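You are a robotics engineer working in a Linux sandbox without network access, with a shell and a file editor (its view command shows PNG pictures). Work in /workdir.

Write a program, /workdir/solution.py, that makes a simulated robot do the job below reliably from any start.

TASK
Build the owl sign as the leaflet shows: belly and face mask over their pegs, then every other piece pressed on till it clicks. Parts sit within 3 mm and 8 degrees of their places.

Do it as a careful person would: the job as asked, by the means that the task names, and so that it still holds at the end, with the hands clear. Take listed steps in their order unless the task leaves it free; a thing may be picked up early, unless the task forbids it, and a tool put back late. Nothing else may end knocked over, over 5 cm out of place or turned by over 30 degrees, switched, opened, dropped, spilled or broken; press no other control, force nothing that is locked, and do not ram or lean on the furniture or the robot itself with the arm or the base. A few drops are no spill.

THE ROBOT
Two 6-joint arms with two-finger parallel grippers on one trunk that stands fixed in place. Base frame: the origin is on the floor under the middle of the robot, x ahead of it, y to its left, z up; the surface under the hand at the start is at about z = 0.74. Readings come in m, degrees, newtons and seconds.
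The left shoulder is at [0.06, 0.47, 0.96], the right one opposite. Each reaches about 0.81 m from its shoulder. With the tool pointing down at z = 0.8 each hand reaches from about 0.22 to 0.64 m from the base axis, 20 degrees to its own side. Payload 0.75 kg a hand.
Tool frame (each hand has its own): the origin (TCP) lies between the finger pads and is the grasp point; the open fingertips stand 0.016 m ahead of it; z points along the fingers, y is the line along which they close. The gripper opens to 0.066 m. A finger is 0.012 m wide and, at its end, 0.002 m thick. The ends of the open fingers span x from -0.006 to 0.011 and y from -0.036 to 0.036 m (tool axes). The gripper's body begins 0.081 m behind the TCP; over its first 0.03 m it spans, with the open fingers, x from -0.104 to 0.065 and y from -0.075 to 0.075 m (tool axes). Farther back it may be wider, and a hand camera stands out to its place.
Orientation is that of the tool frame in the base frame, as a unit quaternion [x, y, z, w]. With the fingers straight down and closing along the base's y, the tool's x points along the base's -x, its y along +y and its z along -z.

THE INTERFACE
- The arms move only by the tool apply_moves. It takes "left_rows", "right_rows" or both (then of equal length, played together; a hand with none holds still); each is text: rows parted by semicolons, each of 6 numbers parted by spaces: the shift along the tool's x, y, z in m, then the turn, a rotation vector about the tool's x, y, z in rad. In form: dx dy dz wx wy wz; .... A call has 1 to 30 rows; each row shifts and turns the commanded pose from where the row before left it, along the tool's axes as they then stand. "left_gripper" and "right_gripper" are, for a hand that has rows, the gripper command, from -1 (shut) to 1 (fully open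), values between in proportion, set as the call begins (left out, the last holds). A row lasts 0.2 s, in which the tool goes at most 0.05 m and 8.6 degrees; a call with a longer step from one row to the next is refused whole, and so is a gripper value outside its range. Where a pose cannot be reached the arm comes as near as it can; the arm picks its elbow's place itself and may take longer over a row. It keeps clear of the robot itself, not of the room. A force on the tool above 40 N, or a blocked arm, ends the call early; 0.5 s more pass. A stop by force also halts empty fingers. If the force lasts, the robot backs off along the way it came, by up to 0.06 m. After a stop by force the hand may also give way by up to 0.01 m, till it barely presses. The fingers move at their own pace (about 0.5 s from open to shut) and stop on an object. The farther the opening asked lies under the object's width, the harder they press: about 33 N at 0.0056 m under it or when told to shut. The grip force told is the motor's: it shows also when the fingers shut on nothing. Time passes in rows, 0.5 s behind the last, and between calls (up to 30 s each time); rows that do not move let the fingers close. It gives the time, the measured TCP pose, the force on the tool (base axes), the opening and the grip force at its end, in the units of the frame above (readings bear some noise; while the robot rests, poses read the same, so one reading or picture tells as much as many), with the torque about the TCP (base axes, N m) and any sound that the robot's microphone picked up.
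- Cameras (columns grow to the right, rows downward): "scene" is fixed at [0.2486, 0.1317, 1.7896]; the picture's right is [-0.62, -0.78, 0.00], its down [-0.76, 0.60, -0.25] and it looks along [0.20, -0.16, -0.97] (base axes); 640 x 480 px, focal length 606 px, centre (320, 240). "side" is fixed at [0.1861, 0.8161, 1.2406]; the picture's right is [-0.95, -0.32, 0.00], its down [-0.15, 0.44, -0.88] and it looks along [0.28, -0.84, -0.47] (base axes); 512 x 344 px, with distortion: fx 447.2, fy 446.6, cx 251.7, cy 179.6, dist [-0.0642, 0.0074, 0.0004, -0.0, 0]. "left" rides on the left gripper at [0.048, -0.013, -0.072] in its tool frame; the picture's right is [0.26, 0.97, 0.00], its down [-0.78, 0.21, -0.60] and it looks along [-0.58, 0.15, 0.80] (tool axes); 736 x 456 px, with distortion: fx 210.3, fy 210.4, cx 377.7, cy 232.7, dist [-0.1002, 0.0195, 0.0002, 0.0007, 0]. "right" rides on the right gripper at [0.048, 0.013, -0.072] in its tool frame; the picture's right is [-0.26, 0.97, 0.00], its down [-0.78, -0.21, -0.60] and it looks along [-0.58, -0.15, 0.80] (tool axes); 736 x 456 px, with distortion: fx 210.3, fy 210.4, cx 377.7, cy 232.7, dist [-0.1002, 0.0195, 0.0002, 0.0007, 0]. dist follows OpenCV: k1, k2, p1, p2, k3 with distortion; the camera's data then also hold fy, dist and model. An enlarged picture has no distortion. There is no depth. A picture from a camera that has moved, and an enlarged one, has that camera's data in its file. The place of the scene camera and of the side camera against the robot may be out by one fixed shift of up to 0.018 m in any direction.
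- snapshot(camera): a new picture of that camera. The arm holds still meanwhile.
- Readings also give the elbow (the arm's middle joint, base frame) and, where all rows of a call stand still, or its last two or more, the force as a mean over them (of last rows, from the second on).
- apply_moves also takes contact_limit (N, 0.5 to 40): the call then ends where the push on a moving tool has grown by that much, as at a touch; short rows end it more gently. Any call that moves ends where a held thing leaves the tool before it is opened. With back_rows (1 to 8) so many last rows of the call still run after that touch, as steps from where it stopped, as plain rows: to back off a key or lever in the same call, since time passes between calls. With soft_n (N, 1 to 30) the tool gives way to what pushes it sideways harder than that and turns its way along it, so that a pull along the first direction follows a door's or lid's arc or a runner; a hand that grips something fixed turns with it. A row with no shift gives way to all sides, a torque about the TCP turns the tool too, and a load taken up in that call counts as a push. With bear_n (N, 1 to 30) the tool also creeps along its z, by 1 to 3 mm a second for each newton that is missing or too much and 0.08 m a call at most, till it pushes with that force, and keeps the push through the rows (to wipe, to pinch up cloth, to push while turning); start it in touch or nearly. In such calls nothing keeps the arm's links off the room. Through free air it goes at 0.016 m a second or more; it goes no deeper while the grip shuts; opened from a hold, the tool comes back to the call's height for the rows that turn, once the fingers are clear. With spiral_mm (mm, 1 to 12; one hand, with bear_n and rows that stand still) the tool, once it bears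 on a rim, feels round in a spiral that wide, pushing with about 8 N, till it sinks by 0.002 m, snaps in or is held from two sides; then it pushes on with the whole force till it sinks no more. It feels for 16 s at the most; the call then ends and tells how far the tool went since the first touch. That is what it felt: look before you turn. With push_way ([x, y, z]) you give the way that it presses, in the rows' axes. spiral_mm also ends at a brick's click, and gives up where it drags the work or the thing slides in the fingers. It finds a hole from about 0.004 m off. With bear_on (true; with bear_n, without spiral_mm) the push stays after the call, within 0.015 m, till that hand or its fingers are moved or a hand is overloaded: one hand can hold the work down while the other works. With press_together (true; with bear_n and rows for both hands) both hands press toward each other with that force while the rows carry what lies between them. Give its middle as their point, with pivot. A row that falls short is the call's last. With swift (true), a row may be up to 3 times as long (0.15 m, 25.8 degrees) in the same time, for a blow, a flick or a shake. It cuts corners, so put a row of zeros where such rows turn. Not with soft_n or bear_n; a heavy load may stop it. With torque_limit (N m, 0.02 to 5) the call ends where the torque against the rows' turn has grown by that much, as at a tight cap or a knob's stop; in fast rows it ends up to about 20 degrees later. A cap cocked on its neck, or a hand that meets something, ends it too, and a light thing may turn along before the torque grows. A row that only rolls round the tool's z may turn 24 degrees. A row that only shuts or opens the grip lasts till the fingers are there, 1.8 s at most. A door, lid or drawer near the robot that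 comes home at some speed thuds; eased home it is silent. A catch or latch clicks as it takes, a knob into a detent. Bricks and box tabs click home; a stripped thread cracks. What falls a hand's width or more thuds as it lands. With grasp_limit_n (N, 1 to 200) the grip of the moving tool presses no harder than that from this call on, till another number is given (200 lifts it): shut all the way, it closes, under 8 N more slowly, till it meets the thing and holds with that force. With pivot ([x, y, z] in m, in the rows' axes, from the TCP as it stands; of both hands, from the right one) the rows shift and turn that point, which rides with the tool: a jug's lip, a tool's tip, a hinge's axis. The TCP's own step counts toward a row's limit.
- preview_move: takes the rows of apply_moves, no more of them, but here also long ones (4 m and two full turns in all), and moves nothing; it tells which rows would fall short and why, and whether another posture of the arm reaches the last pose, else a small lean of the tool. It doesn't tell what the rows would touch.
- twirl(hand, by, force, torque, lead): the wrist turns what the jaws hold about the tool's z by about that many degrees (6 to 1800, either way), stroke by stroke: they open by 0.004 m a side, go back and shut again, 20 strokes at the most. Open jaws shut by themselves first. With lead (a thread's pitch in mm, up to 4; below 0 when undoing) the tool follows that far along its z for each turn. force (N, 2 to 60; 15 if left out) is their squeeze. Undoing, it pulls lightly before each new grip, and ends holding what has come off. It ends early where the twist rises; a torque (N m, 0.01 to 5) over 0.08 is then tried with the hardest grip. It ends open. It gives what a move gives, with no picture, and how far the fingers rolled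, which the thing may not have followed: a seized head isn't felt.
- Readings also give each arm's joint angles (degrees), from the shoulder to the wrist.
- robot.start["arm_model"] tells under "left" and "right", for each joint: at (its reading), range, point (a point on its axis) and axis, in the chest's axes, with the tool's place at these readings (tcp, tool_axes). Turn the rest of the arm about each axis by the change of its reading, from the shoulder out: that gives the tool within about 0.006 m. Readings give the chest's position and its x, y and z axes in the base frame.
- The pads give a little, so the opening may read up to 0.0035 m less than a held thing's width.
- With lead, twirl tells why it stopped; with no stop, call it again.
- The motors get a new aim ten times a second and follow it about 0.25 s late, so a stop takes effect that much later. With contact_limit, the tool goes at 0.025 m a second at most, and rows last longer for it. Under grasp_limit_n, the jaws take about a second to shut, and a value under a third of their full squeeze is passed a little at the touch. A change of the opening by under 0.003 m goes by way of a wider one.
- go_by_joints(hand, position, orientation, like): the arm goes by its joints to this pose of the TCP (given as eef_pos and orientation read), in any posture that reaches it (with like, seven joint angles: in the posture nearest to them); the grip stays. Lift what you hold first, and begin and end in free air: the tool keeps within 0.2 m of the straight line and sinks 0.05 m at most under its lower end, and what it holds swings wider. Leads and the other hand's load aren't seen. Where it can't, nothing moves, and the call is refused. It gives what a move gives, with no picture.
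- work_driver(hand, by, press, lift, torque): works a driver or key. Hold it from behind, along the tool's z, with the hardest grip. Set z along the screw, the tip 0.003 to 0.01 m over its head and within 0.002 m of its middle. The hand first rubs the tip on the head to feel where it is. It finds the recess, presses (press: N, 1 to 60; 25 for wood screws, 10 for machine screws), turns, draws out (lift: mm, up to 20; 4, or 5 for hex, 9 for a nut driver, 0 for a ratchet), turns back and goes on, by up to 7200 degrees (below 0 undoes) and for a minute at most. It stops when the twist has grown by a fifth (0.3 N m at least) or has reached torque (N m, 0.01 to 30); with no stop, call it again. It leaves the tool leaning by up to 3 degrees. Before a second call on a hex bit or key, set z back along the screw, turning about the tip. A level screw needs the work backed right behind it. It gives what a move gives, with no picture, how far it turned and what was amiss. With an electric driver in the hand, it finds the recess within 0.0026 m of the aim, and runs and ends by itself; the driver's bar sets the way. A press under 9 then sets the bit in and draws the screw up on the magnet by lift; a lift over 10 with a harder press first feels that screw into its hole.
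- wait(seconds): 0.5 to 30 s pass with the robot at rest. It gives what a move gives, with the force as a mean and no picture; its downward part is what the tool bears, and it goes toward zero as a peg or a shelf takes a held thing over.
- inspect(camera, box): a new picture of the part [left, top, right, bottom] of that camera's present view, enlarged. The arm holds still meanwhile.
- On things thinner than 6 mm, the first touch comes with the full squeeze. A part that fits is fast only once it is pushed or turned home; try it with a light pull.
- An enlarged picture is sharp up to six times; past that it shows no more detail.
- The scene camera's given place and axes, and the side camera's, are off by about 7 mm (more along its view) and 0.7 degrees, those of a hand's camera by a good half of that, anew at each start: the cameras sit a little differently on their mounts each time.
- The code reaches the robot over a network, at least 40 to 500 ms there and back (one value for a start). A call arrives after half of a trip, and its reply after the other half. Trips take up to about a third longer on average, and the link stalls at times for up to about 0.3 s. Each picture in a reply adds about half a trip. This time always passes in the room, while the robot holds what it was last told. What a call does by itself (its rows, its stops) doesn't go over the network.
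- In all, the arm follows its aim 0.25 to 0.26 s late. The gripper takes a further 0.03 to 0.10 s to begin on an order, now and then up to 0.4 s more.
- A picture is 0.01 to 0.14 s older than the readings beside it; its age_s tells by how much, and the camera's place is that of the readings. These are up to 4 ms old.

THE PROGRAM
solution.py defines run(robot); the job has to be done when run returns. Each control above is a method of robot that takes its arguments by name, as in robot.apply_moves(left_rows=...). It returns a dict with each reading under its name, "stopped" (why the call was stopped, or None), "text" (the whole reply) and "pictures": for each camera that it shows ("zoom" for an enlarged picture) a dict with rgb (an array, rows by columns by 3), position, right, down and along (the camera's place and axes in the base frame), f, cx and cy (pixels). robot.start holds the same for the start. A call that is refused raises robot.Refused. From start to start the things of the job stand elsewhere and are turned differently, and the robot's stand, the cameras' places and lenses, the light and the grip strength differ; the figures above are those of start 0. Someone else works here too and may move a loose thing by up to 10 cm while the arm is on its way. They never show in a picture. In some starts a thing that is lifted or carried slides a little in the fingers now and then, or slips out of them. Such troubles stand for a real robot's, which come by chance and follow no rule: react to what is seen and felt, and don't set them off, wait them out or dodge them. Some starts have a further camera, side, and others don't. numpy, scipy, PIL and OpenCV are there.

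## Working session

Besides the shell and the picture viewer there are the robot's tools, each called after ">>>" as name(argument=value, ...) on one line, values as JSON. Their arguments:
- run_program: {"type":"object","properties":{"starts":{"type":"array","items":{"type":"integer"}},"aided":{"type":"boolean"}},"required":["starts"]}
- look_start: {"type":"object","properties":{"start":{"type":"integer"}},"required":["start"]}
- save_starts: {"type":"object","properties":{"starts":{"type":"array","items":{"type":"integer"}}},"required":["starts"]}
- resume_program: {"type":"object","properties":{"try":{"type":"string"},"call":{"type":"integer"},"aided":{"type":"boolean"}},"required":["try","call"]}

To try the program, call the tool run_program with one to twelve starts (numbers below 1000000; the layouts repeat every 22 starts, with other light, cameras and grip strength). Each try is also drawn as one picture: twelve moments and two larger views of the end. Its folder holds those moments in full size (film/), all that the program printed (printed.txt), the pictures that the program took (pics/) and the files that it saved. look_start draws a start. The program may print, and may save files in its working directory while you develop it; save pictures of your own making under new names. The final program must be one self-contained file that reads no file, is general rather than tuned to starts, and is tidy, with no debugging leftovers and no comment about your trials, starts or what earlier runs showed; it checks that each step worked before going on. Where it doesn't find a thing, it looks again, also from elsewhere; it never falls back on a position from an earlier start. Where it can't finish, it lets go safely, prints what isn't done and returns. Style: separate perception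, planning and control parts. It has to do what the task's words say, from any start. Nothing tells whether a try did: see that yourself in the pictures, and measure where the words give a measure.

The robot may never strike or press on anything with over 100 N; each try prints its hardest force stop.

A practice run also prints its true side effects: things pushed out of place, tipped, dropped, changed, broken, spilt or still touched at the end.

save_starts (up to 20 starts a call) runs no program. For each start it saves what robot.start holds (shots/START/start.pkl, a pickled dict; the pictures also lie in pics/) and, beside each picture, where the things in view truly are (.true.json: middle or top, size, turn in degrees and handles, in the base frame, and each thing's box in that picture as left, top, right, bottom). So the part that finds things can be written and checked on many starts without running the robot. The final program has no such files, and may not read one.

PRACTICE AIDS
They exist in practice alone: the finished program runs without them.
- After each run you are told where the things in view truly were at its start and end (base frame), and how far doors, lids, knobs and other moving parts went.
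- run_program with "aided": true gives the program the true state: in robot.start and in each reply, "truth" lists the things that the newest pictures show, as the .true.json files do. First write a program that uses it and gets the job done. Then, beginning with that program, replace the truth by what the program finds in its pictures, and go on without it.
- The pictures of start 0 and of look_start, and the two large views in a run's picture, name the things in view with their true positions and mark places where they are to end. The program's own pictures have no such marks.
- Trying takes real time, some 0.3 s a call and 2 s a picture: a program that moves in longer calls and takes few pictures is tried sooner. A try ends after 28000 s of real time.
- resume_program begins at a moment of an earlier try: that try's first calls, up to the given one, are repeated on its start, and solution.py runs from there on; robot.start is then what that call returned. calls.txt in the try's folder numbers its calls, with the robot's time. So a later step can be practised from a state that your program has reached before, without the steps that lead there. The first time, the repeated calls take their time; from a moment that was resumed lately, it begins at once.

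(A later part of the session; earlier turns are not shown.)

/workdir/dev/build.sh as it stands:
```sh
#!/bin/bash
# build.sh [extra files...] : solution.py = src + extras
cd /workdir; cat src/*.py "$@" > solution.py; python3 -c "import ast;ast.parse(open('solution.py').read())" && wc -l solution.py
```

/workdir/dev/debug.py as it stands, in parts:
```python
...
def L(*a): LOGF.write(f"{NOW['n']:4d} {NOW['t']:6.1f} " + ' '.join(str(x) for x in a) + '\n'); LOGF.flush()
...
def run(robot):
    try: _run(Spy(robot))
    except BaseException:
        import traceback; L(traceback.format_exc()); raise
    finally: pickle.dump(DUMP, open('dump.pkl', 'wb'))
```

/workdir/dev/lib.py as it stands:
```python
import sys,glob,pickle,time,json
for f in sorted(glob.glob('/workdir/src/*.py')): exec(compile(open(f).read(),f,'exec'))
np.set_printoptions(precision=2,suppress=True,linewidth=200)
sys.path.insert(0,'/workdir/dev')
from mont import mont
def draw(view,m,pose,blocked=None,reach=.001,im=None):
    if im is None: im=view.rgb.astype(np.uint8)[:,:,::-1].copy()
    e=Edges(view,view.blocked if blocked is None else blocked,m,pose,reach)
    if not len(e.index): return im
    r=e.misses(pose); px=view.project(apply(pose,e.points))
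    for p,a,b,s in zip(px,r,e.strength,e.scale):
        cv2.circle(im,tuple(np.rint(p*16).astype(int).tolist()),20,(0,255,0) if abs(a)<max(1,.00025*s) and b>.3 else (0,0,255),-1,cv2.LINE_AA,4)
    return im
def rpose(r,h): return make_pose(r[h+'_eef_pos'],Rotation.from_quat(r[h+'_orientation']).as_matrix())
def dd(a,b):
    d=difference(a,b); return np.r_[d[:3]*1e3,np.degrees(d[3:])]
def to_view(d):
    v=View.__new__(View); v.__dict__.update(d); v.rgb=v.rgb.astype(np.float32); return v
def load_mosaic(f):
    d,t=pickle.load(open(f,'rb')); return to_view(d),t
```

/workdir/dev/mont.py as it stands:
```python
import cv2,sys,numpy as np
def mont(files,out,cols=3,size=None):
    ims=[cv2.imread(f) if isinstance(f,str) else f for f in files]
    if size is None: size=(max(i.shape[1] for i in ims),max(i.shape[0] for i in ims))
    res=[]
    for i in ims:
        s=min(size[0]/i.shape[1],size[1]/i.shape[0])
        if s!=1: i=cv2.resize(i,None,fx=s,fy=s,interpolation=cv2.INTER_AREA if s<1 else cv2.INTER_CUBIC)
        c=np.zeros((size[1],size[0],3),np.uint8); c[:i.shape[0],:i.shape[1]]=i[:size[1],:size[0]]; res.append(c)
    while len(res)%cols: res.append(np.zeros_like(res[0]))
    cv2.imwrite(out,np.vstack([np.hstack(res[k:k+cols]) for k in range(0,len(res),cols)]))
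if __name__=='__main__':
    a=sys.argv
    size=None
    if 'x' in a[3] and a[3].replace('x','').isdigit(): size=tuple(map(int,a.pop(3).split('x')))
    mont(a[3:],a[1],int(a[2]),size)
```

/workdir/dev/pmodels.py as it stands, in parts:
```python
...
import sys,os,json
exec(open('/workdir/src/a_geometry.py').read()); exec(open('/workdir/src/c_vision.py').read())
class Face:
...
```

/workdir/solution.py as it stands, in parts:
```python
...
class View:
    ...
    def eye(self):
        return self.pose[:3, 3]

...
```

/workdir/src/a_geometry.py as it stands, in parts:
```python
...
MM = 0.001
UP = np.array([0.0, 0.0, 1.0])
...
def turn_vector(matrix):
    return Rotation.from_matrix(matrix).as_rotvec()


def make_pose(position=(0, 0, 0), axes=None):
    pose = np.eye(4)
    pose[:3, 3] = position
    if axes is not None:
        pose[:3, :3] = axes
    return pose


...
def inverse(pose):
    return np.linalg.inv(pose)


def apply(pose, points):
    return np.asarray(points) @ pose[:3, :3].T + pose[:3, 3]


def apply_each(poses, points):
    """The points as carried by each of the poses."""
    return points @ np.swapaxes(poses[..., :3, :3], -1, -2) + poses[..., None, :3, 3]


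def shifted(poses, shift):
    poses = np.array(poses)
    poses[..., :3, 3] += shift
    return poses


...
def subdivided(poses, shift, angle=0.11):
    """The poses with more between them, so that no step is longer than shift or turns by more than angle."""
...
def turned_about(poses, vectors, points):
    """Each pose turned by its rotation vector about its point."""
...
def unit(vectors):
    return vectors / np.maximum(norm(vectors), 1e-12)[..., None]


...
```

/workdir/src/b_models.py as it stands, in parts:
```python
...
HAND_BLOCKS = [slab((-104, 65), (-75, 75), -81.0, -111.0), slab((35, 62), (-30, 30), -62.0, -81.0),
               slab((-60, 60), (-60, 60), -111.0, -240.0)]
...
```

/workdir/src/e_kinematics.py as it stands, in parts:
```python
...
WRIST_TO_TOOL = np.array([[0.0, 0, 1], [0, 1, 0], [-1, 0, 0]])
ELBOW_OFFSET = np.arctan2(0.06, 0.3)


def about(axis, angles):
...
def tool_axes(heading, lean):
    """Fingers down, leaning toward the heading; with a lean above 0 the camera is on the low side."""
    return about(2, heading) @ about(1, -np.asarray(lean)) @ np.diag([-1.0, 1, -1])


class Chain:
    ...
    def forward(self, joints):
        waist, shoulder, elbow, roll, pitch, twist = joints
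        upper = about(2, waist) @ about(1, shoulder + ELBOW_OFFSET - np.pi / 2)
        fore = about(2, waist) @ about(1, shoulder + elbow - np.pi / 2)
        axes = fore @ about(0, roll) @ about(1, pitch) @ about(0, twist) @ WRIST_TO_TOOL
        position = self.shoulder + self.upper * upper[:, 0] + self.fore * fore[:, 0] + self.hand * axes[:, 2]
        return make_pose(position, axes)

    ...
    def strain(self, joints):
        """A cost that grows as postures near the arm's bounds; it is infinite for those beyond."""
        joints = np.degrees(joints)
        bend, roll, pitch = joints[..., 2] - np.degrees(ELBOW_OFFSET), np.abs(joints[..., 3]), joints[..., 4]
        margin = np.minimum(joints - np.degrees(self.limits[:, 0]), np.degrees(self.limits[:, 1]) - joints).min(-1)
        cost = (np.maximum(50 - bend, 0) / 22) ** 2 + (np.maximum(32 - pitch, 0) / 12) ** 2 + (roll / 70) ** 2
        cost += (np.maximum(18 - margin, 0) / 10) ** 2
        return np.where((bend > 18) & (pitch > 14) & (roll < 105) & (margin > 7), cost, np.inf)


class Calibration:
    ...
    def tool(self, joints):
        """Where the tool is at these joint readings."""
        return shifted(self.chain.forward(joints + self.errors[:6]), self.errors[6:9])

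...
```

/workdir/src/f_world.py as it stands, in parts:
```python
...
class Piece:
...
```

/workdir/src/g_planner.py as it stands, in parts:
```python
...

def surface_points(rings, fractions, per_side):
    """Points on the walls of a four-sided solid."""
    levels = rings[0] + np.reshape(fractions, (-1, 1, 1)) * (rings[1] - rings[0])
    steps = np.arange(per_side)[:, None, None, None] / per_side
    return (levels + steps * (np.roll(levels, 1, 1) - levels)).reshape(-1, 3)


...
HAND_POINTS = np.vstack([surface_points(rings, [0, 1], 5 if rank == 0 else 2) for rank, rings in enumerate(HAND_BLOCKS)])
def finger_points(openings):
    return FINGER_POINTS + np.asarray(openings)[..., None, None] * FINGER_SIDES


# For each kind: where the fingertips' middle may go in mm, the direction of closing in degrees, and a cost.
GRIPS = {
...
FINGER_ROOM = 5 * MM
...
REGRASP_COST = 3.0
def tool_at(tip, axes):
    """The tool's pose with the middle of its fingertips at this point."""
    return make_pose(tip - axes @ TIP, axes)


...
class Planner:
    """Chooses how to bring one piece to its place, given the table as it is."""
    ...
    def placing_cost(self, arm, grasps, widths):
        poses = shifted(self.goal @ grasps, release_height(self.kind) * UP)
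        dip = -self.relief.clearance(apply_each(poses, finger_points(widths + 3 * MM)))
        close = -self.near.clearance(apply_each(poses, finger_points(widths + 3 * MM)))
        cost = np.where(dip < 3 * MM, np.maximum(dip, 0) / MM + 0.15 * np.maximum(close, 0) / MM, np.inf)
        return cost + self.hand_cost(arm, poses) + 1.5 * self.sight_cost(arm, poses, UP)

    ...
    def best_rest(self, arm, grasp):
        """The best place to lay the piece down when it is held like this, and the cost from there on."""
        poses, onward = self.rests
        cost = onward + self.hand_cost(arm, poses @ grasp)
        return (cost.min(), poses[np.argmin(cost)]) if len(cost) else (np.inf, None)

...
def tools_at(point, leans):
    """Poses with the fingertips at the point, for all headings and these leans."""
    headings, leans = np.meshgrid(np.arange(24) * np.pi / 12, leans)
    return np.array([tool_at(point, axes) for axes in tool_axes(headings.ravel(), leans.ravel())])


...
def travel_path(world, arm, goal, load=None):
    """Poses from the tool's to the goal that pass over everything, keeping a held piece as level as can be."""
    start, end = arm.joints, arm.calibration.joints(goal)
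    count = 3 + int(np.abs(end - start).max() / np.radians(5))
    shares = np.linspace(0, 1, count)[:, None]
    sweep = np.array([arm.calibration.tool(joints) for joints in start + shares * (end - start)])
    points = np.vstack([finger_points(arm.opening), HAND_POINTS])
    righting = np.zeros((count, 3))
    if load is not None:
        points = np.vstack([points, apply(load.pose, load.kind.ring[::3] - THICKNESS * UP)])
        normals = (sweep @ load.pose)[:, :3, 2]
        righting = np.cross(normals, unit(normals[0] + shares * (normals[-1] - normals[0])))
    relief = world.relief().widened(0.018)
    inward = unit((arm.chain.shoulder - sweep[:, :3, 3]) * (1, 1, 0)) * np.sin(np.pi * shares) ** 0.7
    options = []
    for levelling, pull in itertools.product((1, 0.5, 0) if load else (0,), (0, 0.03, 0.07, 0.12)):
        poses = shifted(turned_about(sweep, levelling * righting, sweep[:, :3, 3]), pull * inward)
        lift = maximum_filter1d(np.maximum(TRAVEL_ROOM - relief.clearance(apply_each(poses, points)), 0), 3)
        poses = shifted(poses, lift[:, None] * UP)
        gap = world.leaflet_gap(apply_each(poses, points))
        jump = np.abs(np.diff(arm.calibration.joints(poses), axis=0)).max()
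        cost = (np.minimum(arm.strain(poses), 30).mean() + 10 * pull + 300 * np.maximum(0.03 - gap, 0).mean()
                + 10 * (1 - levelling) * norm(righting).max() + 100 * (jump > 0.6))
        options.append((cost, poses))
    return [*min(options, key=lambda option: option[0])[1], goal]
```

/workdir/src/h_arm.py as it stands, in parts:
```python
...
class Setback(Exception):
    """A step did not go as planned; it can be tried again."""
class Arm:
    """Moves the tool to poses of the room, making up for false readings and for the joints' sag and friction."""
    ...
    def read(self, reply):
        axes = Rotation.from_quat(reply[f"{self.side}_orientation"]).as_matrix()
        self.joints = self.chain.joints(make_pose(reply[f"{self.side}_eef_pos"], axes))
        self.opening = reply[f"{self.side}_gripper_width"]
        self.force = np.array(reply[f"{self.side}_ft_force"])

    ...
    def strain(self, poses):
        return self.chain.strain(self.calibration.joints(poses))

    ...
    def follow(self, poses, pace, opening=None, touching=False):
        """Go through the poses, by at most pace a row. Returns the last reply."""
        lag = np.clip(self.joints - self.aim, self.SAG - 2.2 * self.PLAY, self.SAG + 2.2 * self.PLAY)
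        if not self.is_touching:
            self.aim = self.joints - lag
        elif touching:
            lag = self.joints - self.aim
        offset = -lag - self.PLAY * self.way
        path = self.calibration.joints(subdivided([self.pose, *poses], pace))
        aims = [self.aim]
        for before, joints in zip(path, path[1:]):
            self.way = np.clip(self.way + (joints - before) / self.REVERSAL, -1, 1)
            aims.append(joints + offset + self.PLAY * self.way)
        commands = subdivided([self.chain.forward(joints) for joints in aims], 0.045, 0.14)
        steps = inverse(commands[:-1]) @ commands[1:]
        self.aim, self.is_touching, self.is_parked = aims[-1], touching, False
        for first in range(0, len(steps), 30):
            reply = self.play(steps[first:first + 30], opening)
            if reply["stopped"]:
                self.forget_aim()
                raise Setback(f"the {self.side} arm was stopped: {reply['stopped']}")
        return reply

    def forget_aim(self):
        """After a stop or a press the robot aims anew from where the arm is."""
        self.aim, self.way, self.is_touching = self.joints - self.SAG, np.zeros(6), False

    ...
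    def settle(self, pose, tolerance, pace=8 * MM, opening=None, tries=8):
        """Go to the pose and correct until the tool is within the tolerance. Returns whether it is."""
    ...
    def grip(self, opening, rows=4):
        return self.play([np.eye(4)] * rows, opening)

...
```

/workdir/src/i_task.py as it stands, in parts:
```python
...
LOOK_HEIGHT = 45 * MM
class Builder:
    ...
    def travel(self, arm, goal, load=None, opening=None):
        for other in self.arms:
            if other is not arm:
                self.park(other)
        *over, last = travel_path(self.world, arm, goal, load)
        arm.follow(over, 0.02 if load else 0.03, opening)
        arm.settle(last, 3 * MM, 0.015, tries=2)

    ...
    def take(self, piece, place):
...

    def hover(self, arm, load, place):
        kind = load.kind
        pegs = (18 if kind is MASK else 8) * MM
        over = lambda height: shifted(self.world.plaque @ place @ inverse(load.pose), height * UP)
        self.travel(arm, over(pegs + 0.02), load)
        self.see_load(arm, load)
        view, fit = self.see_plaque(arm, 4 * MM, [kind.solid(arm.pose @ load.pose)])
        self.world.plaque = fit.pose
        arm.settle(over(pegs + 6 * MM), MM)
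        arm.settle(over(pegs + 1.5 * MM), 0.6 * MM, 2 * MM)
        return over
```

View /workdir/view/a.png

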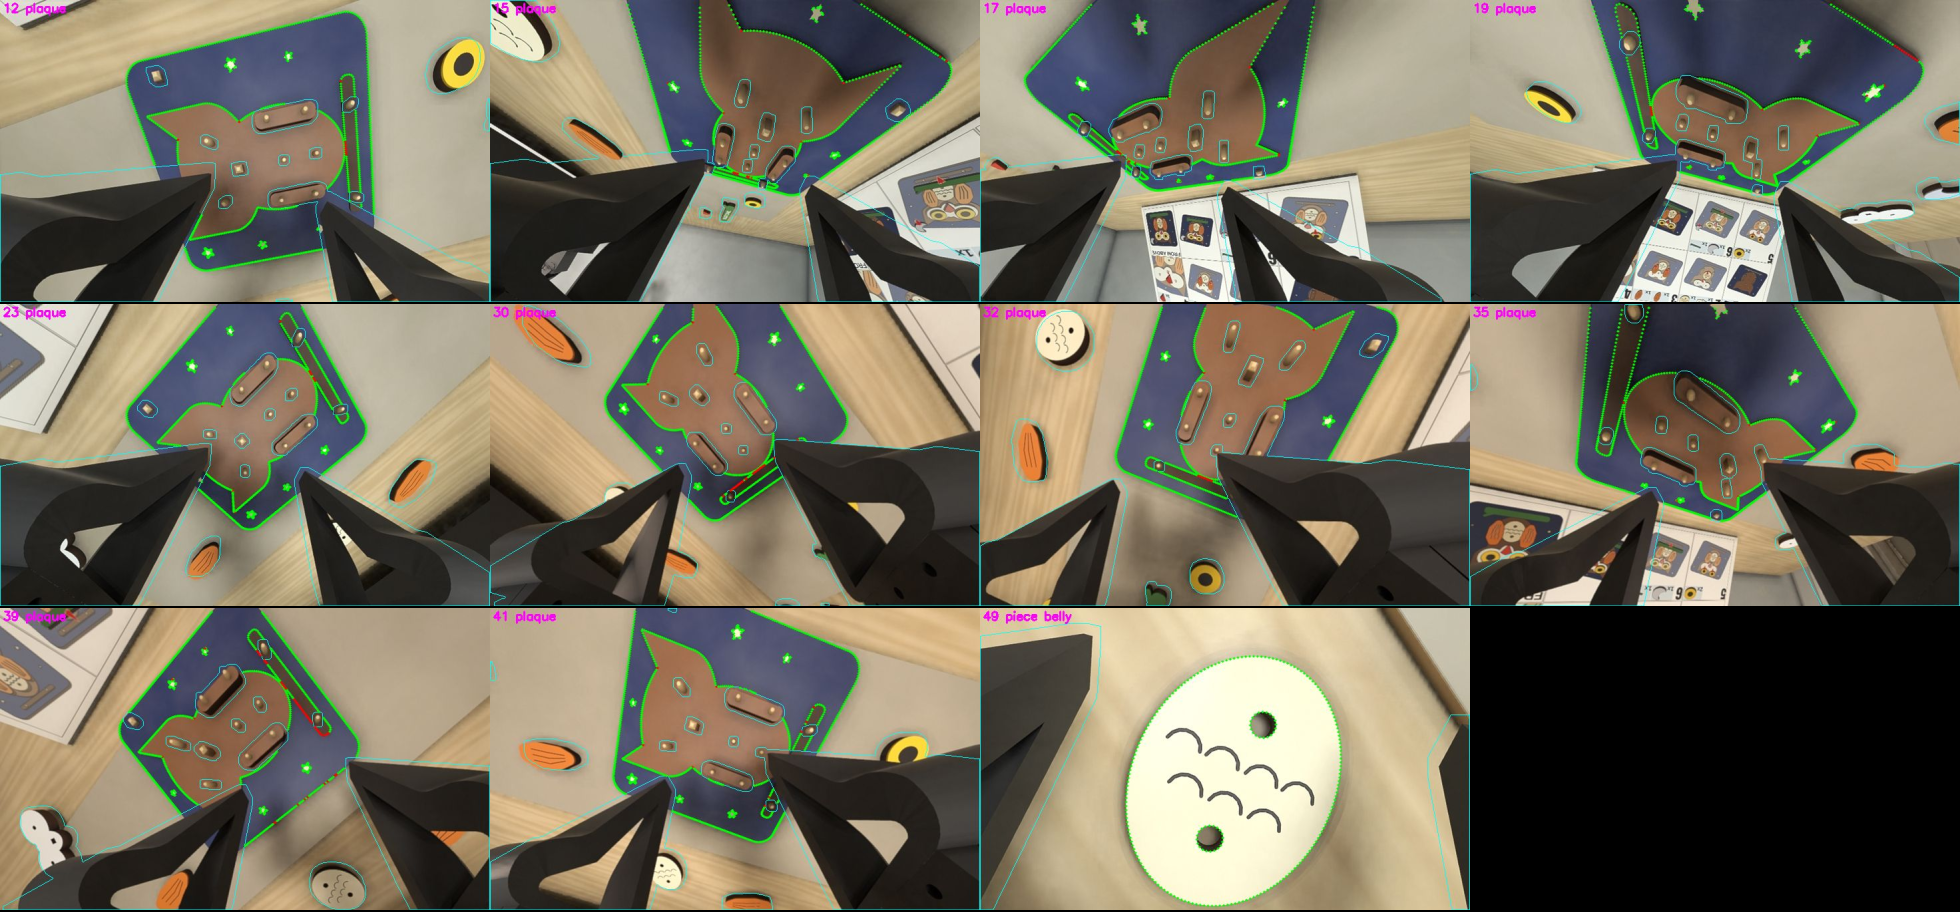

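View /workdir/runs/012_start7/film.png

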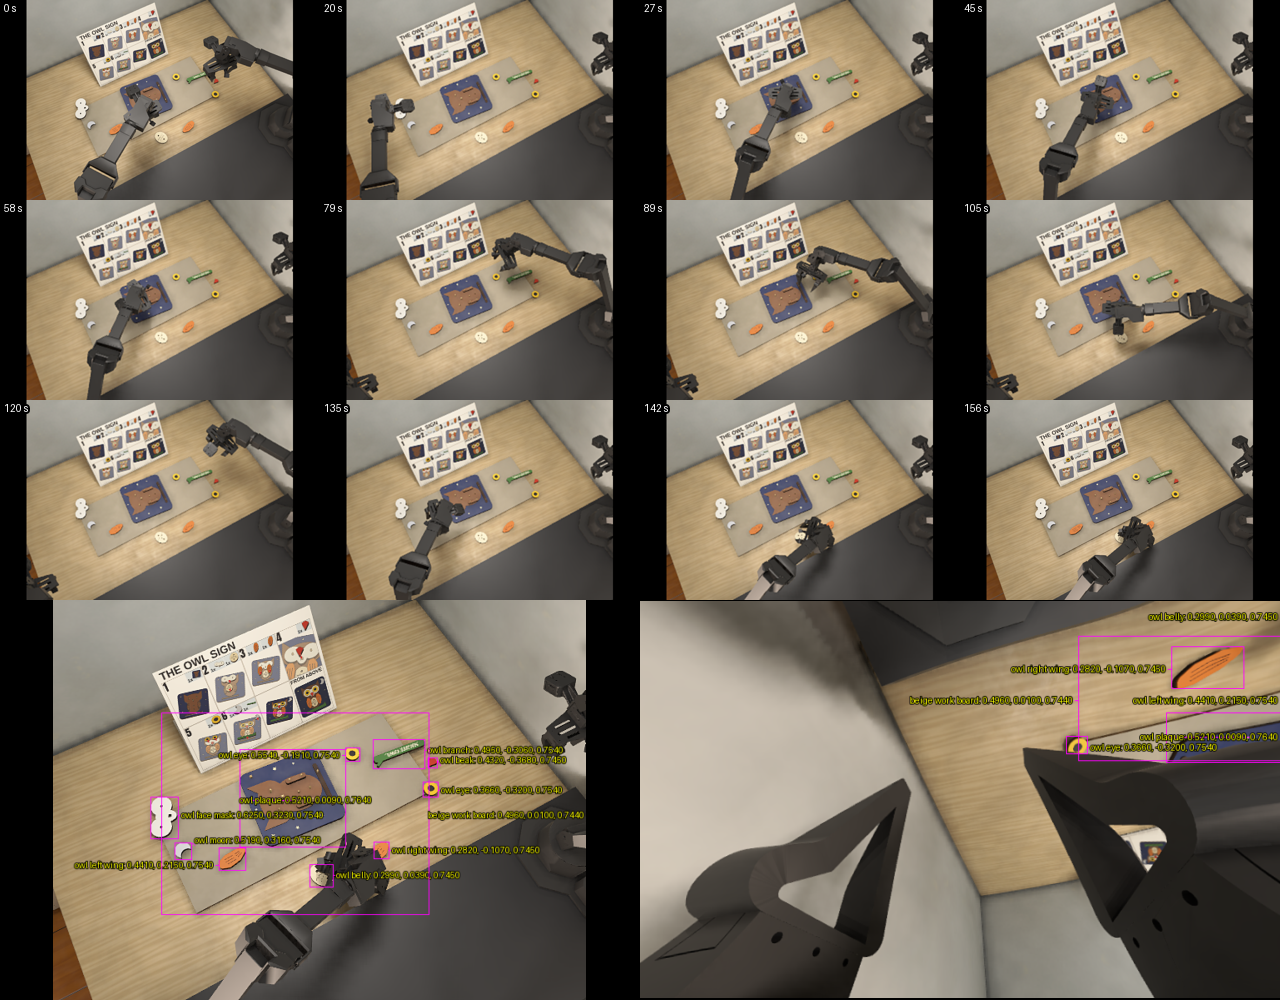

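```bash
cd /workdir && cat > dev/exp8.py <<'E'


import pickle,re
def run(robot):
    a = Arm(robot, 'left'); F=open('out.txt','w'); R=[]
    rng=np.random.default_rng(0)
    def probe(P, drop):
        steps=[inverse(a.pose)@P]+[make_pose(P[:3,:3].T@(-UP*0.01))]*drop
        rows=";".join(" ".join(f"{v:.5f}" for v in (*s[:3,3],*turn_vector(s[:3,:3]))) for s in steps)
        t=robot.preview_move(left_rows=rows)['text']; R.append((P,t)); return t
    for x,y in [(.1,.1),(.15,.1),(.2,.1),(.24,.1),(.1,0),(.2,.25),(.22,.0)]:
        F.write(f"{x} {y} {probe(make_pose((x,y,.98),tool_axes(np.pi/2*-1,0.)),26)}\n")
    for _ in range(90):
        P=make_pose((rng.uniform(.24,.36),rng.uniform(-.05,.35),.92),tool_axes(rng.uniform(-3.14,3.14),rng.uniform(-.7,.7)))
        if all(np.isfinite(a.strain(shifted(P,-h*UP))) for h in(0,.1,.18)): probe(P,19)
    pickle.dump(R,open('probe.pkl','wb'))
E
dev/build.sh dev/exp8.py
```

```text
1454 solution.py
```

>>> run_program(starts=[7], aided=true)

```text
start 7: the program ran to its end; ended at 21 s after 70 calls; force stops 0; side effects: none; picture: runs/013_start7/film.png
truly, at the start (base frame, m): owl plaque middle [0.521, 0.009, 0.764], turned -5.0 degrees; owl belly middle [0.299, 0.039, 0.745], turned 119.0 degrees; owl face mask middle [0.625, 0.323, 0.754], turned -22.0 degrees; owl branch middle [0.495, -0.306, 0.754], turned 84.0 degrees; owl right wing middle [0.282, -0.107, 0.745], turned -166.0 degrees; owl left wing middle [0.441, 0.215, 0.754], turned 11.0 degrees; owl beak middle [0.432, -0.368, 0.745], turned -160.0 degrees; owl eye middle [0.554, -0.191, 0.754], turned 76.0 degrees; owl eye middle [0.366, -0.32, 0.754], turned 167.0 degrees; owl moon middle [0.519, 0.316, 0.754], turned 35.0 degrees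; beige work board middle [0.496, 0.01, 0.744], turned -90.0 degrees
truly, at the end (base frame, m): owl plaque middle [0.521, 0.009, 0.764], turned -5.0 degrees; owl belly middle [0.299, 0.039, 0.745], turned 119.0 degrees; owl face mask middle [0.625, 0.323, 0.754], turned -22.0 degrees; owl branch middle [0.495, -0.306, 0.754], turned 84.0 degrees; owl right wing middle [0.282, -0.107, 0.745], turned -166.0 degrees; owl left wing middle [0.441, 0.215, 0.754], turned 11.0 degrees; owl beak middle [0.432, -0.368, 0.745], turned -160.0 degrees; owl eye middle [0.554, -0.191, 0.754], turned 76.0 degrees; owl eye middle [0.366, -0.32, 0.754], turned 167.0 degrees; owl moon middle [0.519, 0.316, 0.754], turned 35.0 degrees; beige work board middle [0.496, 0.01, 0.744], turned -90.0 degrees
```

```bash
cd /workdir && cut -c1-520 runs/013_start7/out.txt | head -30
```

```text
0.1 0.1 left hand would fall short: row 15, 16, 17, 18, 19, 20, 21, 22, 23, 24, 25, 26, 27 (row 15: the arm would meet the robot's body; short by 0.009 m and 0.0 degrees; no clear posture reaches the last pose from here)
0.15 0.1 left hand would fall short: row 15, 16, 17, 18, 19, 20, 21, 22, 23, 24, 25, 26, 27 (row 15: the arm would meet the robot's body; short by 0.007 m and 0.0 degrees; no clear posture reaches the last pose from here)
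0.2 0.1 left hand would fall short: row 15, 16, 17, 18, 19, 20, 21, 22, 23, 24, 25, 26, 27 (row 15: the arm would meet the robot's body; short by 0.007 m and 0.0 degrees; no clear posture reaches the last pose from here)
0.24 0.1 left hand would fall short: row 24, 25, 26, 27 (row 24: the arm would meet the robot's body; short by 0.007 m and 0.0 degrees; no clear posture reaches the last pose from here; it does with the tool turned by [0.0, 15.0, 0.0] degrees about the base axes)
0.1 0 left hand would fall short: row 15, 16, 17, 18, 19, 20, 21, 22, 23, 24, 25, 26, 27 (row 15: the arm would meet the robot's body; short by 0.006 m and 0.0 degrees; no clear posture reaches the last pose from here)
0.2 0.25 left hand would fall short: row 15, 16, 17, 18, 19, 20, 21, 22, 23, 24, 25, 26, 27 (row 15: the arm would meet the robot's body; short by 0.01 m and 0.0 degrees; no clear posture reaches the last pose from here)
0.22 0.0 left hand would fall short: row 18, 19, 20, 21, 22, 23, 24, 25, 26, 27 (row 18: the arm would meet the robot's body; short by 0.01 m and 0.0 degrees; no clear posture reaches the last pose from here; it does with the tool turned by [0.0, 30.0, 0.0] degrees about the base axes)
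```

```bash
cd /workdir && python3 - <<'E'
exec(open('/workdir/dev/lib.py').read())
import re
R=pickle.load(open('runs/013_start7/probe.pkl','rb'))
hit=[];free=[]
for P,t in R:
    m=re.search(r"row (\d+): the arm would meet the robot's body; short by ([\d.]+)",t)
    if m: hit.append(shifted(P,(-(int(m[1])-1)*.01+float(m[2]))*UP))
    else: free.append(shifted(P,-.19*UP)); 
print(len(hit),len(free),set(t[:50] for P,t in R if 'body' not in t))
pts=np.vstack([finger_points(.066),np.vstack([surface_points(r,[0,.5,1],8) for r in HAND_BLOCKS])])
for X,Z in [(.2,.82),(.19,.82),(.21,.82),(.2,.83)]:
    gap=lambda P:np.maximum(apply(P,pts)[:,0]-X,apply(P,pts)[:,2]-Z).min()
    print(X,Z,'hit',np.sort([gap(P)*1e3 for P in hit]).round(),'\n free',np.sort([gap(P)*1e3 for P in free]).round()[:25])
E
```

```text
14 56 {'every row is in reach', 'left hand would fall short: row 1, 2, 3, 4, 5, 6, '}
0.2 0.82 hit [-30. -21. -18. -15. -13.  -7.  -6.  -3.   0.  10.  11.  11.  13.  14.] 
 free [-59. -54. -25. -18. -18. -17. -12. -11. -11. -11.  -6.  -3.  -2.  -2.  -0.  -0.   1.   1.   2.   2.   4.   5.   7.   9.   9.]
0.19 0.82 hit [-27. -11.  -8.  -8.  -3.  -3.  -1.   0.   1.  10.  11.  11.  13.  14.] 
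 free [-54. -53. -18. -14. -12.  -9.  -7.  -2.  -1.  -1.  -1.  -1.  -0.  -0.   2.   5.   9.  10.  11.  11.  12.  12.  13.  14.  14.]
0.21 0.82 hit [-39. -23. -21. -18. -17. -16. -16.  -3.   0.  10.  11.  11.  13.  14.] 
 free [-59. -54. -35. -28. -27. -26. -21. -21. -17. -15. -13. -12.  -8.  -7.  -5.  -5.  -3.  -2.  -2.  -1.  -0.  -0.  -0.   1.   1.]
0.2 0.83 hit [-37. -21. -18. -18. -13. -13. -11. -10.  -9.   0.   1.   1.   3.   4.] 
 free [-64. -63. -28. -24. -22. -19. -17. -12. -11. -11. -11. -11. -10. -10.  -8.  -5.  -1.   0.   1.   1.   2.   2.   3.   4.   4.]
```

```bash
cd /workdir
python3 - <<'E'
s=open('src/a_geometry.py').read()
s=s.replace('''def make_pose(position=(0, 0, 0), axes=None):
    pose = np.eye(4)
    pose[:3, 3] = position
    if axes is not None:
        pose[:3, :3] = axes
    return pose
''','''def make_pose(position=(0, 0, 0), axes=np.eye(3)):
    pose = np.zeros(np.shape(axes)[:-2] + (4, 4))
    pose[..., :3, :3], pose[..., :3, 3], pose[..., 3, 3] = axes, position, 1
    return pose
''')
open('src/a_geometry.py','w').write(s)
s=open('src/e_kinematics.py').read()
s=s.replace("waist, shoulder, elbow, roll, pitch, twist = joints\n","waist, shoulder, elbow, roll, pitch, twist = np.moveaxis(joints, -1, 0)\n")
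s=s.replace("self.upper * upper[:, 0] + self.fore * fore[:, 0] + self.hand * axes[:, 2]","self.upper * upper[..., 0] + self.fore * fore[..., 0] + self.hand * axes[..., 2]")
s=s.replace('''        joints = np.degrees(joints)
''','''        hand = apply_each(self.forward(joints), HAND_POINTS)
        gap = np.maximum(hand[..., 0] - PLATFORM_FRONT, hand[..., 2] - PLATFORM_TOP).min(-1)
        joints = np.degrees(joints)
''')
s=s.replace('''        cost += (np.maximum(18 - margin, 0) / 10) ** 2
        return np.where((bend > 18) & (pitch > 14) & (roll < 105) & (margin > 7), cost, np.inf)''','''        cost += (np.maximum(18 - margin, 0) / 10) ** 2 + (np.maximum(0.03 - gap, 0) / 0.015) ** 2
        return np.where((bend > 18) & (pitch > 14) & (roll < 105) & (margin > 7) & (gap > 0.012), cost, np.inf)''')
s=s.replace("ELBOW_OFFSET = np.arctan2(0.06, 0.3)\n","ELBOW_OFFSET = np.arctan2(0.06, 0.3)\nPLATFORM_FRONT, PLATFORM_TOP = 0.2, 0.82\n")
open('src/e_kinematics.py','w').write(s)
s=open('src/g_planner.py').read()
i=s.index('def surface_points'); j=s.index('# For each kind: where')
block=s[i:j]; s=s[:i]+s[j:]
s=s.replace('''    return np.array([tool_at(point, axes) for axes in tool_axes(headings.ravel(), leans.ravel())])''','''    return tool_at(point, tool_axes(headings.ravel(), leans.ravel()))''')
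s=s.replace('''    sweep = np.array([arm.calibration.tool(joints) for joints in start + shares * (end - start)])''','''    sweep = arm.calibration.tool(start + shares * (end - start))''')
s=s.replace("    for levelling, pull in itertools.product((1, 0.5, 0) if load else (0,), (0, 0.03, 0.07, 0.12)):\n        poses = shifted(turned_about(sweep, levelling * righting, sweep[:, :3, 3]), pull * inward)\n",
"""    for levelling, pull, rise in itertools.product((1, 0.5, 0) if load else (0,), (0, 0.03, 0.07, 0.12), (0, 0.06)):
        poses = shifted(turned_about(sweep, levelling * righting, sweep[:, :3, 3]), arch * (pull * inward + rise * UP))
""").replace("""    inward = unit((arm.chain.shoulder - sweep[:, :3, 3]) * (1, 1, 0)) * np.sin(np.pi * shares) ** 0.7
""","""    inward, arch = unit((arm.chain.shoulder - sweep[:, :3, 3]) * (1, 1, 0)), np.sqrt(4 * shares * (1 - shares))
""").replace("10 * pull + 300","10 * (pull + rise) + 300")
open('src/g_planner.py','w').write(s)
s=open('src/b_models.py').read()
s+="\n\n"+block.rstrip()+"\n"
open('src/b_models.py','w').write(s)
s=open('src/h_arm.py').read()
s=s.replace("subdivided([self.chain.forward(joints) for joints in aims], 0.045, 0.14)","subdivided(self.chain.forward(np.array(aims)), 0.045, 0.14)")
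s=s.replace('''            if reply["stopped"]:
                self.forget_aim()
                raise Setback(f"the {self.side} arm was stopped: {reply['stopped']}")
''','''            if reply["stopped"] or "out of reach" in reply["text"]:
                self.forget_aim()
                raise Setback(f"the {self.side} arm did not get through: {reply['stopped'] or 'out of reach'}")
''')
open('src/h_arm.py','w').write(s)
E
dev/build.sh dev/exp7.py dev/debug.py; python3 dev/t13.py 7
```

```text
1553 solution.py
7 bel:l8R(5) fac:l0(-15) lef:l2(-30) rig:r8R(5) bea:r2(-30) eye:r3(-35) eye:r5R(-0) moo:l3(-30) bra:r0(-10)  1.5s
```

>>> run_program(starts=[7], aided=true)

```text
start 7: the program crashed; ended at 156 s after 55 calls; force stops 0; side effects: owl belly is still touched; picture: runs/014_start7/film.png
truly, at the start (base frame, m): owl plaque middle [0.521, 0.009, 0.764], turned -5.0 degrees; owl belly middle [0.299, 0.039, 0.745], turned 119.0 degrees; owl face mask middle [0.625, 0.323, 0.754], turned -22.0 degrees; owl branch middle [0.495, -0.306, 0.754], turned 84.0 degrees; owl right wing middle [0.282, -0.107, 0.745], turned -166.0 degrees; owl left wing middle [0.441, 0.215, 0.754], turned 11.0 degrees; owl beak middle [0.432, -0.368, 0.745], turned -160.0 degrees; owl eye middle [0.554, -0.191, 0.754], turned 76.0 degrees; owl eye middle [0.366, -0.32, 0.754], turned 167.0 degrees; owl moon middle [0.519, 0.316, 0.754], turned 35.0 degrees; beige work board middle [0.496, 0.01, 0.744], turned -90.0 degrees
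truly, at the end (base frame, m): owl plaque middle [0.521, 0.009, 0.764], turned -5.0 degrees; owl belly middle [0.467, 0.029, 0.847], turned -5.0 degrees; owl face mask middle [0.625, 0.323, 0.754], turned -22.0 degrees; owl branch middle [0.495, -0.306, 0.754], turned 84.0 degrees; owl right wing middle [0.282, -0.107, 0.745], turned -166.0 degrees; owl left wing middle [0.441, 0.215, 0.754], turned 11.0 degrees; owl beak middle [0.432, -0.368, 0.745], turned -160.0 degrees; owl eye middle [0.554, -0.191, 0.754], turned 76.0 degrees; owl eye middle [0.366, -0.32, 0.754], turned 167.0 degrees; owl moon middle [0.519, 0.316, 0.754], turned 35.0 degrees; beige work board middle [0.496, 0.01, 0.744], turned -90.0 degrees; owl sign leaflet middle [0.799, -0.018, 0.873], turned -89.0 degrees
Traceback (most recent call last):
  File "solution.py", line 1550, in run
    try: _run(Spy(robot))
         ~~~~^^^^^^^^^^^^
  File "solution.py", line 1448, in run
    over = b.hover(arm, load, place)
  File "solution.py", line 1433, in hover
    self.travel(arm, over(pegs + 0.02), load)
    ~~~~~~~~~~~^^^^^^^^^^^^^^^^^^^^^^^^^^^^^^
  File "solution.py", line 1352, in travel
    arm.settle(last, 3 * MM, 0.015, tries=2)
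    ~~~~~~~~~~^^^^^^^^^^^^^^^^^^^^^^^^^^^^^^
  File "solution.py", line 1310, in settle
    self.follow([pose], pace, opening)
    ~~~~~~~~~~~^^^^^^^^^^^^^^^^^^^^^^^
  File "solution.py", line 1493, in w_new
    def w_new(*a, **k): return g(old, *a, **k)
                               ~^^^^^^^^^^^^^^
  File "solution.py", line 1499, in w_follow
    try: return old(arm, poses, *a, **k)
                ~~~^^^^^^^^^^^^^^^^^^^^^
  File "solution.py", line 1294, in follow
    raise Setback(f"the {self.side} arm did not get through: {reply['stopped'] or 'out of reach'}")
<run_path>.Setback: the left arm did not get through: out of reach
```

```bash
cd /workdir && sed -n '/pick belly/,/Traceback/p' runs/014_start7/out.txt | cut -c1-200
python3 - <<'E'
s=open('dev/debug.py').read()
s=s.replace("L(traceback.format_exc()); raise","L(traceback.format_exc()); print('CRASH', traceback.format_exc()[-200:])")
open('dev/debug.py','w').write(s)
s=open('src/i_task.py').read()
s=s.replace('''    def hover(self, arm, load, place):''','''    def lay_down(self, arm, load, rest):
        over = lambda height: shifted(rest @ inverse(load.pose), height * UP)
        self.travel(arm, over(0.02), load)
        arm.settle(over(6 * MM), 1.5 * MM)
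        arm.follow([over(MM)], 2 * MM, touching=True)
        piece = Piece(load.kind, rest)
        self.world.loose.append(piece)
        self.let_go(arm, 2 * FINGER_ROOM)
        return piece

    def let_go(self, arm, room):
        arm.grip(arm.opening + room)
        arm.follow([shifted(arm.pose, LOOK_HEIGHT * UP)], 6 * MM)

    def fetch(self, piece, place):
        """Get the piece into a hand in such a way that it can be put in its place."""
        for _ in range(4):
            arm, load = self.take(piece, place)
            planner = Planner(self.world, self.arms, Piece(load.kind, arm.pose @ load.pose), place)
            grasp = inverse(load.pose)
            direct = planner.placing_cost(arm, grasp[None], np.array([arm.opening]))[0]
            if direct < 2 * REGRASP_COST:
                return arm, load
            onward, rest = planner.best_rest(arm, grasp)
            if direct < onward + REGRASP_COST:
                return arm, load
            piece = self.lay_down(arm, load, rest if np.isfinite(onward) else piece.pose)
        raise Setback(f"no way of holding the {piece.kind.name} reaches its place")

    def hover(self, arm, load, place):''')
open('src/i_task.py','w').write(s)
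s=open('dev/exp7.py').read()
s=s.replace("b.take(","b.fetch(")
open('dev/exp7.py','w').write(s)
E
dev/build.sh dev/exp7.py dev/debug.py
```

```text
  40  111.7 pick belly cost 7.9 left q [-57.  43.  84. -12.  53. -80.] tip [-0.  0. -4.] lean -5 w 52.0 0.5s
  43  128.1  mv r park<travel<take p [ 245.4 -529.  1020.8] err [-4.6  1.   0.8  0.2 -1.4 -0.9] F [ 1.5 -0.9  1.4] w 66.0
  45  136.6  mv l travel<take<run p [307.   26.5 793.8] err [-3.5 -0.3 -8.9  0.6 -0.  -0. ] F [-0.8  3.2  1.1] w 66.0
  46  137.6  mv l settle<travel<take p [311.9  27.6 802.2] err [ 1.4  0.7 -0.5  0.4  0.  -0.1] F [ 1.8 -2.6 -1.1] w 66.0
  47  137.6 piece belly see_piece<take<run merit 1.24 moved [-1.3 -1.7  4.7 -0.2  0.1  0.4] at [305.3  23.  750.7] tilt 0.4 0.2s
  47  137.6 pick belly cost 7.4 left q [-57.  43.  84. -12.  53. -80.] tip [-0.   0.  -5.7] lean -5 w 52.0 0.5s
  48  140.6  mv l settle<take<run p [308.2  25.8 776. ] err [-0.9  0.5 -0.7  0.2  0.1 -0. ] F [ 0.7 -0.8  1. ] w 62.1
  49  142.2  mv l settle<take<run p [308.3  24.7 760.6] err [-0.9 -0.5 -0.2 -0.1 -0.1 -0. ] F [-1.   0.9  1.1] w 62.1
  50  143.2  mv l settle<take<run p [309.   25.3 760.8] err [-0.2  0.1  0.1  0.   0.1 -0. ] F [-2.5  3.1  0.7] w 62.1
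  51  145.2  grip l take<run<run p [310.1  24.5 761.2] F [ 1.  -0.2  0.3] w 51.0 26.1
  52  147.2  mv l take<run<run p [310.3  26.9 789.3] err [ 0.2  2.4 -1.9  0.5  0.   0. ] F [ 0.  -0.4 -2.1] w 51.0
  53  147.2 load belly sup 0.92 n 173 e 0.15 moved [ 0.2 -0.8  0.3 -0.1 -0.  -0.3] tilt 0.2 tip [-0.4 -0.6 -5.1]
  54  154.5  mv l travel<hover<run p [471.7  12.4 846.9] err [ 2.5 -4.  26.4 -2.4 -1.7 -0.9] F [-6.4  7.1  4.8] w 51.0
  55  155.9   TEXT ['left hand out of reach, approached as far as the arm can: row 3 (row 3: joint 2 at its end (1 is at the shoulder); short by 0.007 m and 1.0 degrees)'] None
  55  155.9  mv l settle<travel<hover p [475.8   8.5 863.1] err [-48.2  52.6  52.6  -4.   -3.3  -0.8] F [-10.1  10.7   6. ] w 51.0
  55  155.9 Traceback (most recent call last):
1582 solution.py
```

>>> run_program(starts=[7,11], aided=true)

```text
start 7: the program ran to its end; ended at 299 s after 142 calls; force stops 0; side effects: none; picture: runs/015_start7/film.png
truly, at the start (base frame, m): owl plaque middle [0.521, 0.009, 0.764], turned -5.0 degrees; owl belly middle [0.299, 0.039, 0.745], turned 119.0 degrees; owl face mask middle [0.625, 0.323, 0.754], turned -22.0 degrees; owl branch middle [0.495, -0.306, 0.754], turned 84.0 degrees; owl right wing middle [0.282, -0.107, 0.745], turned -166.0 degrees; owl left wing middle [0.441, 0.215, 0.754], turned 11.0 degrees; owl beak middle [0.432, -0.368, 0.745], turned -160.0 degrees; owl eye middle [0.554, -0.191, 0.754], turned 76.0 degrees; owl eye middle [0.366, -0.32, 0.754], turned 167.0 degrees; owl moon middle [0.519, 0.316, 0.754], turned 35.0 degrees; beige work board middle [0.496, 0.01, 0.744], turned -90.0 degrees
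truly, at the end (base frame, m): owl plaque middle [0.521, 0.008, 0.764], turned -5.0 degrees; owl belly middle [0.518, -0.028, 0.767], turned -5.0 degrees; owl face mask middle [0.525, 0.047, 0.767], turned -5.0 degrees; owl branch middle [0.495, -0.306, 0.754], turned 84.0 degrees; owl right wing middle [0.282, -0.107, 0.745], turned -166.0 degrees; owl left wing middle [0.441, 0.215, 0.754], turned 11.0 degrees; owl beak middle [0.432, -0.368, 0.745], turned -160.0 degrees; owl eye middle [0.554, -0.191, 0.754], turned 76.0 degrees; owl eye middle [0.366, -0.32, 0.754], turned 167.0 degrees; owl moon middle [0.519, 0.316, 0.754], turned 35.0 degrees; beige work board middle [0.496, 0.01, 0.744], turned -90.0 degrees; owl sign leaflet middle [0.799, -0.018, 0.873], turned -89.0 degrees
CRASH  ~~~~~~~~~^^^^^^^^^^^^^^
  File "solution.py", line 1410, in take
    raise Setback(f"no grasp of the {piece.kind.name} is within reach")
<run_path>.Setback: no grasp of the left wing is within reach

start 11: the program ran to its end; ended at 288 s after 151 calls; force stops 0; side effects: none; picture: runs/015_start11/film.png
truly, at the start (base frame, m): owl plaque middle [0.497, 0.032, 0.764], turned -89.0 degrees; owl belly middle [0.507, 0.186, 0.754], turned -95.0 degrees; owl face mask middle [0.617, 0.227, 0.754], turned 80.0 degrees; owl branch middle [0.476, -0.125, 0.754], turned 0.0 degrees; owl right wing middle [0.45, -0.264, 0.754], turned 69.0 degrees; owl left wing middle [0.634, 0.372, 0.754], turned -82.0 degrees; owl beak middle [0.379, -0.204, 0.754], turned -22.0 degrees; owl eye middle [0.552, -0.366, 0.745], turned 30.0 degrees; owl eye middle [0.322, -0.265, 0.745], turned 96.0 degrees; owl moon middle [0.482, 0.288, 0.754], turned -149.0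 degrees; beige work board middle [0.502, 0.032, 0.744], turned -89.0 degrees
truly, at the end (base frame, m): owl plaque middle [0.536, 0.009, 0.764], turned -89.0 degrees; owl belly middle [0.463, 0.034, 0.775], turned -98.0 degrees; owl face mask middle [0.555, 0.033, 0.78], turned -88.0 degrees; owl branch middle [0.476, -0.125, 0.754], turned 0.0 degrees; owl right wing middle [0.45, -0.264, 0.754], turned 69.0 degrees; owl left wing middle [0.484, 0.066, 0.776], turned -4.0 degrees; owl beak middle [0.379, -0.204, 0.754], turned -22.0 degrees; owl eye middle [0.552, -0.366, 0.745], turned 30.0 degrees; owl eye middle [0.322, -0.265, 0.745], turned 96.0 degrees; owl moon middle [0.482, 0.288, 0.754], turned -149.0 degrees; beige work board middle [0.502, 0.032, 0.744], turned -89.0 degrees; owl sign leaflet middle [0.81, 0.134, 0.873], turned -87.0 degrees
CRASH                ~~~~~~~~~~~^^^^^^^^^
  File "solution.py", line 1394, in see_piece
    raise Setback(f"the {piece.kind.name} is not where it was")
<run_path>.Setback: the left wing is not where it was
```

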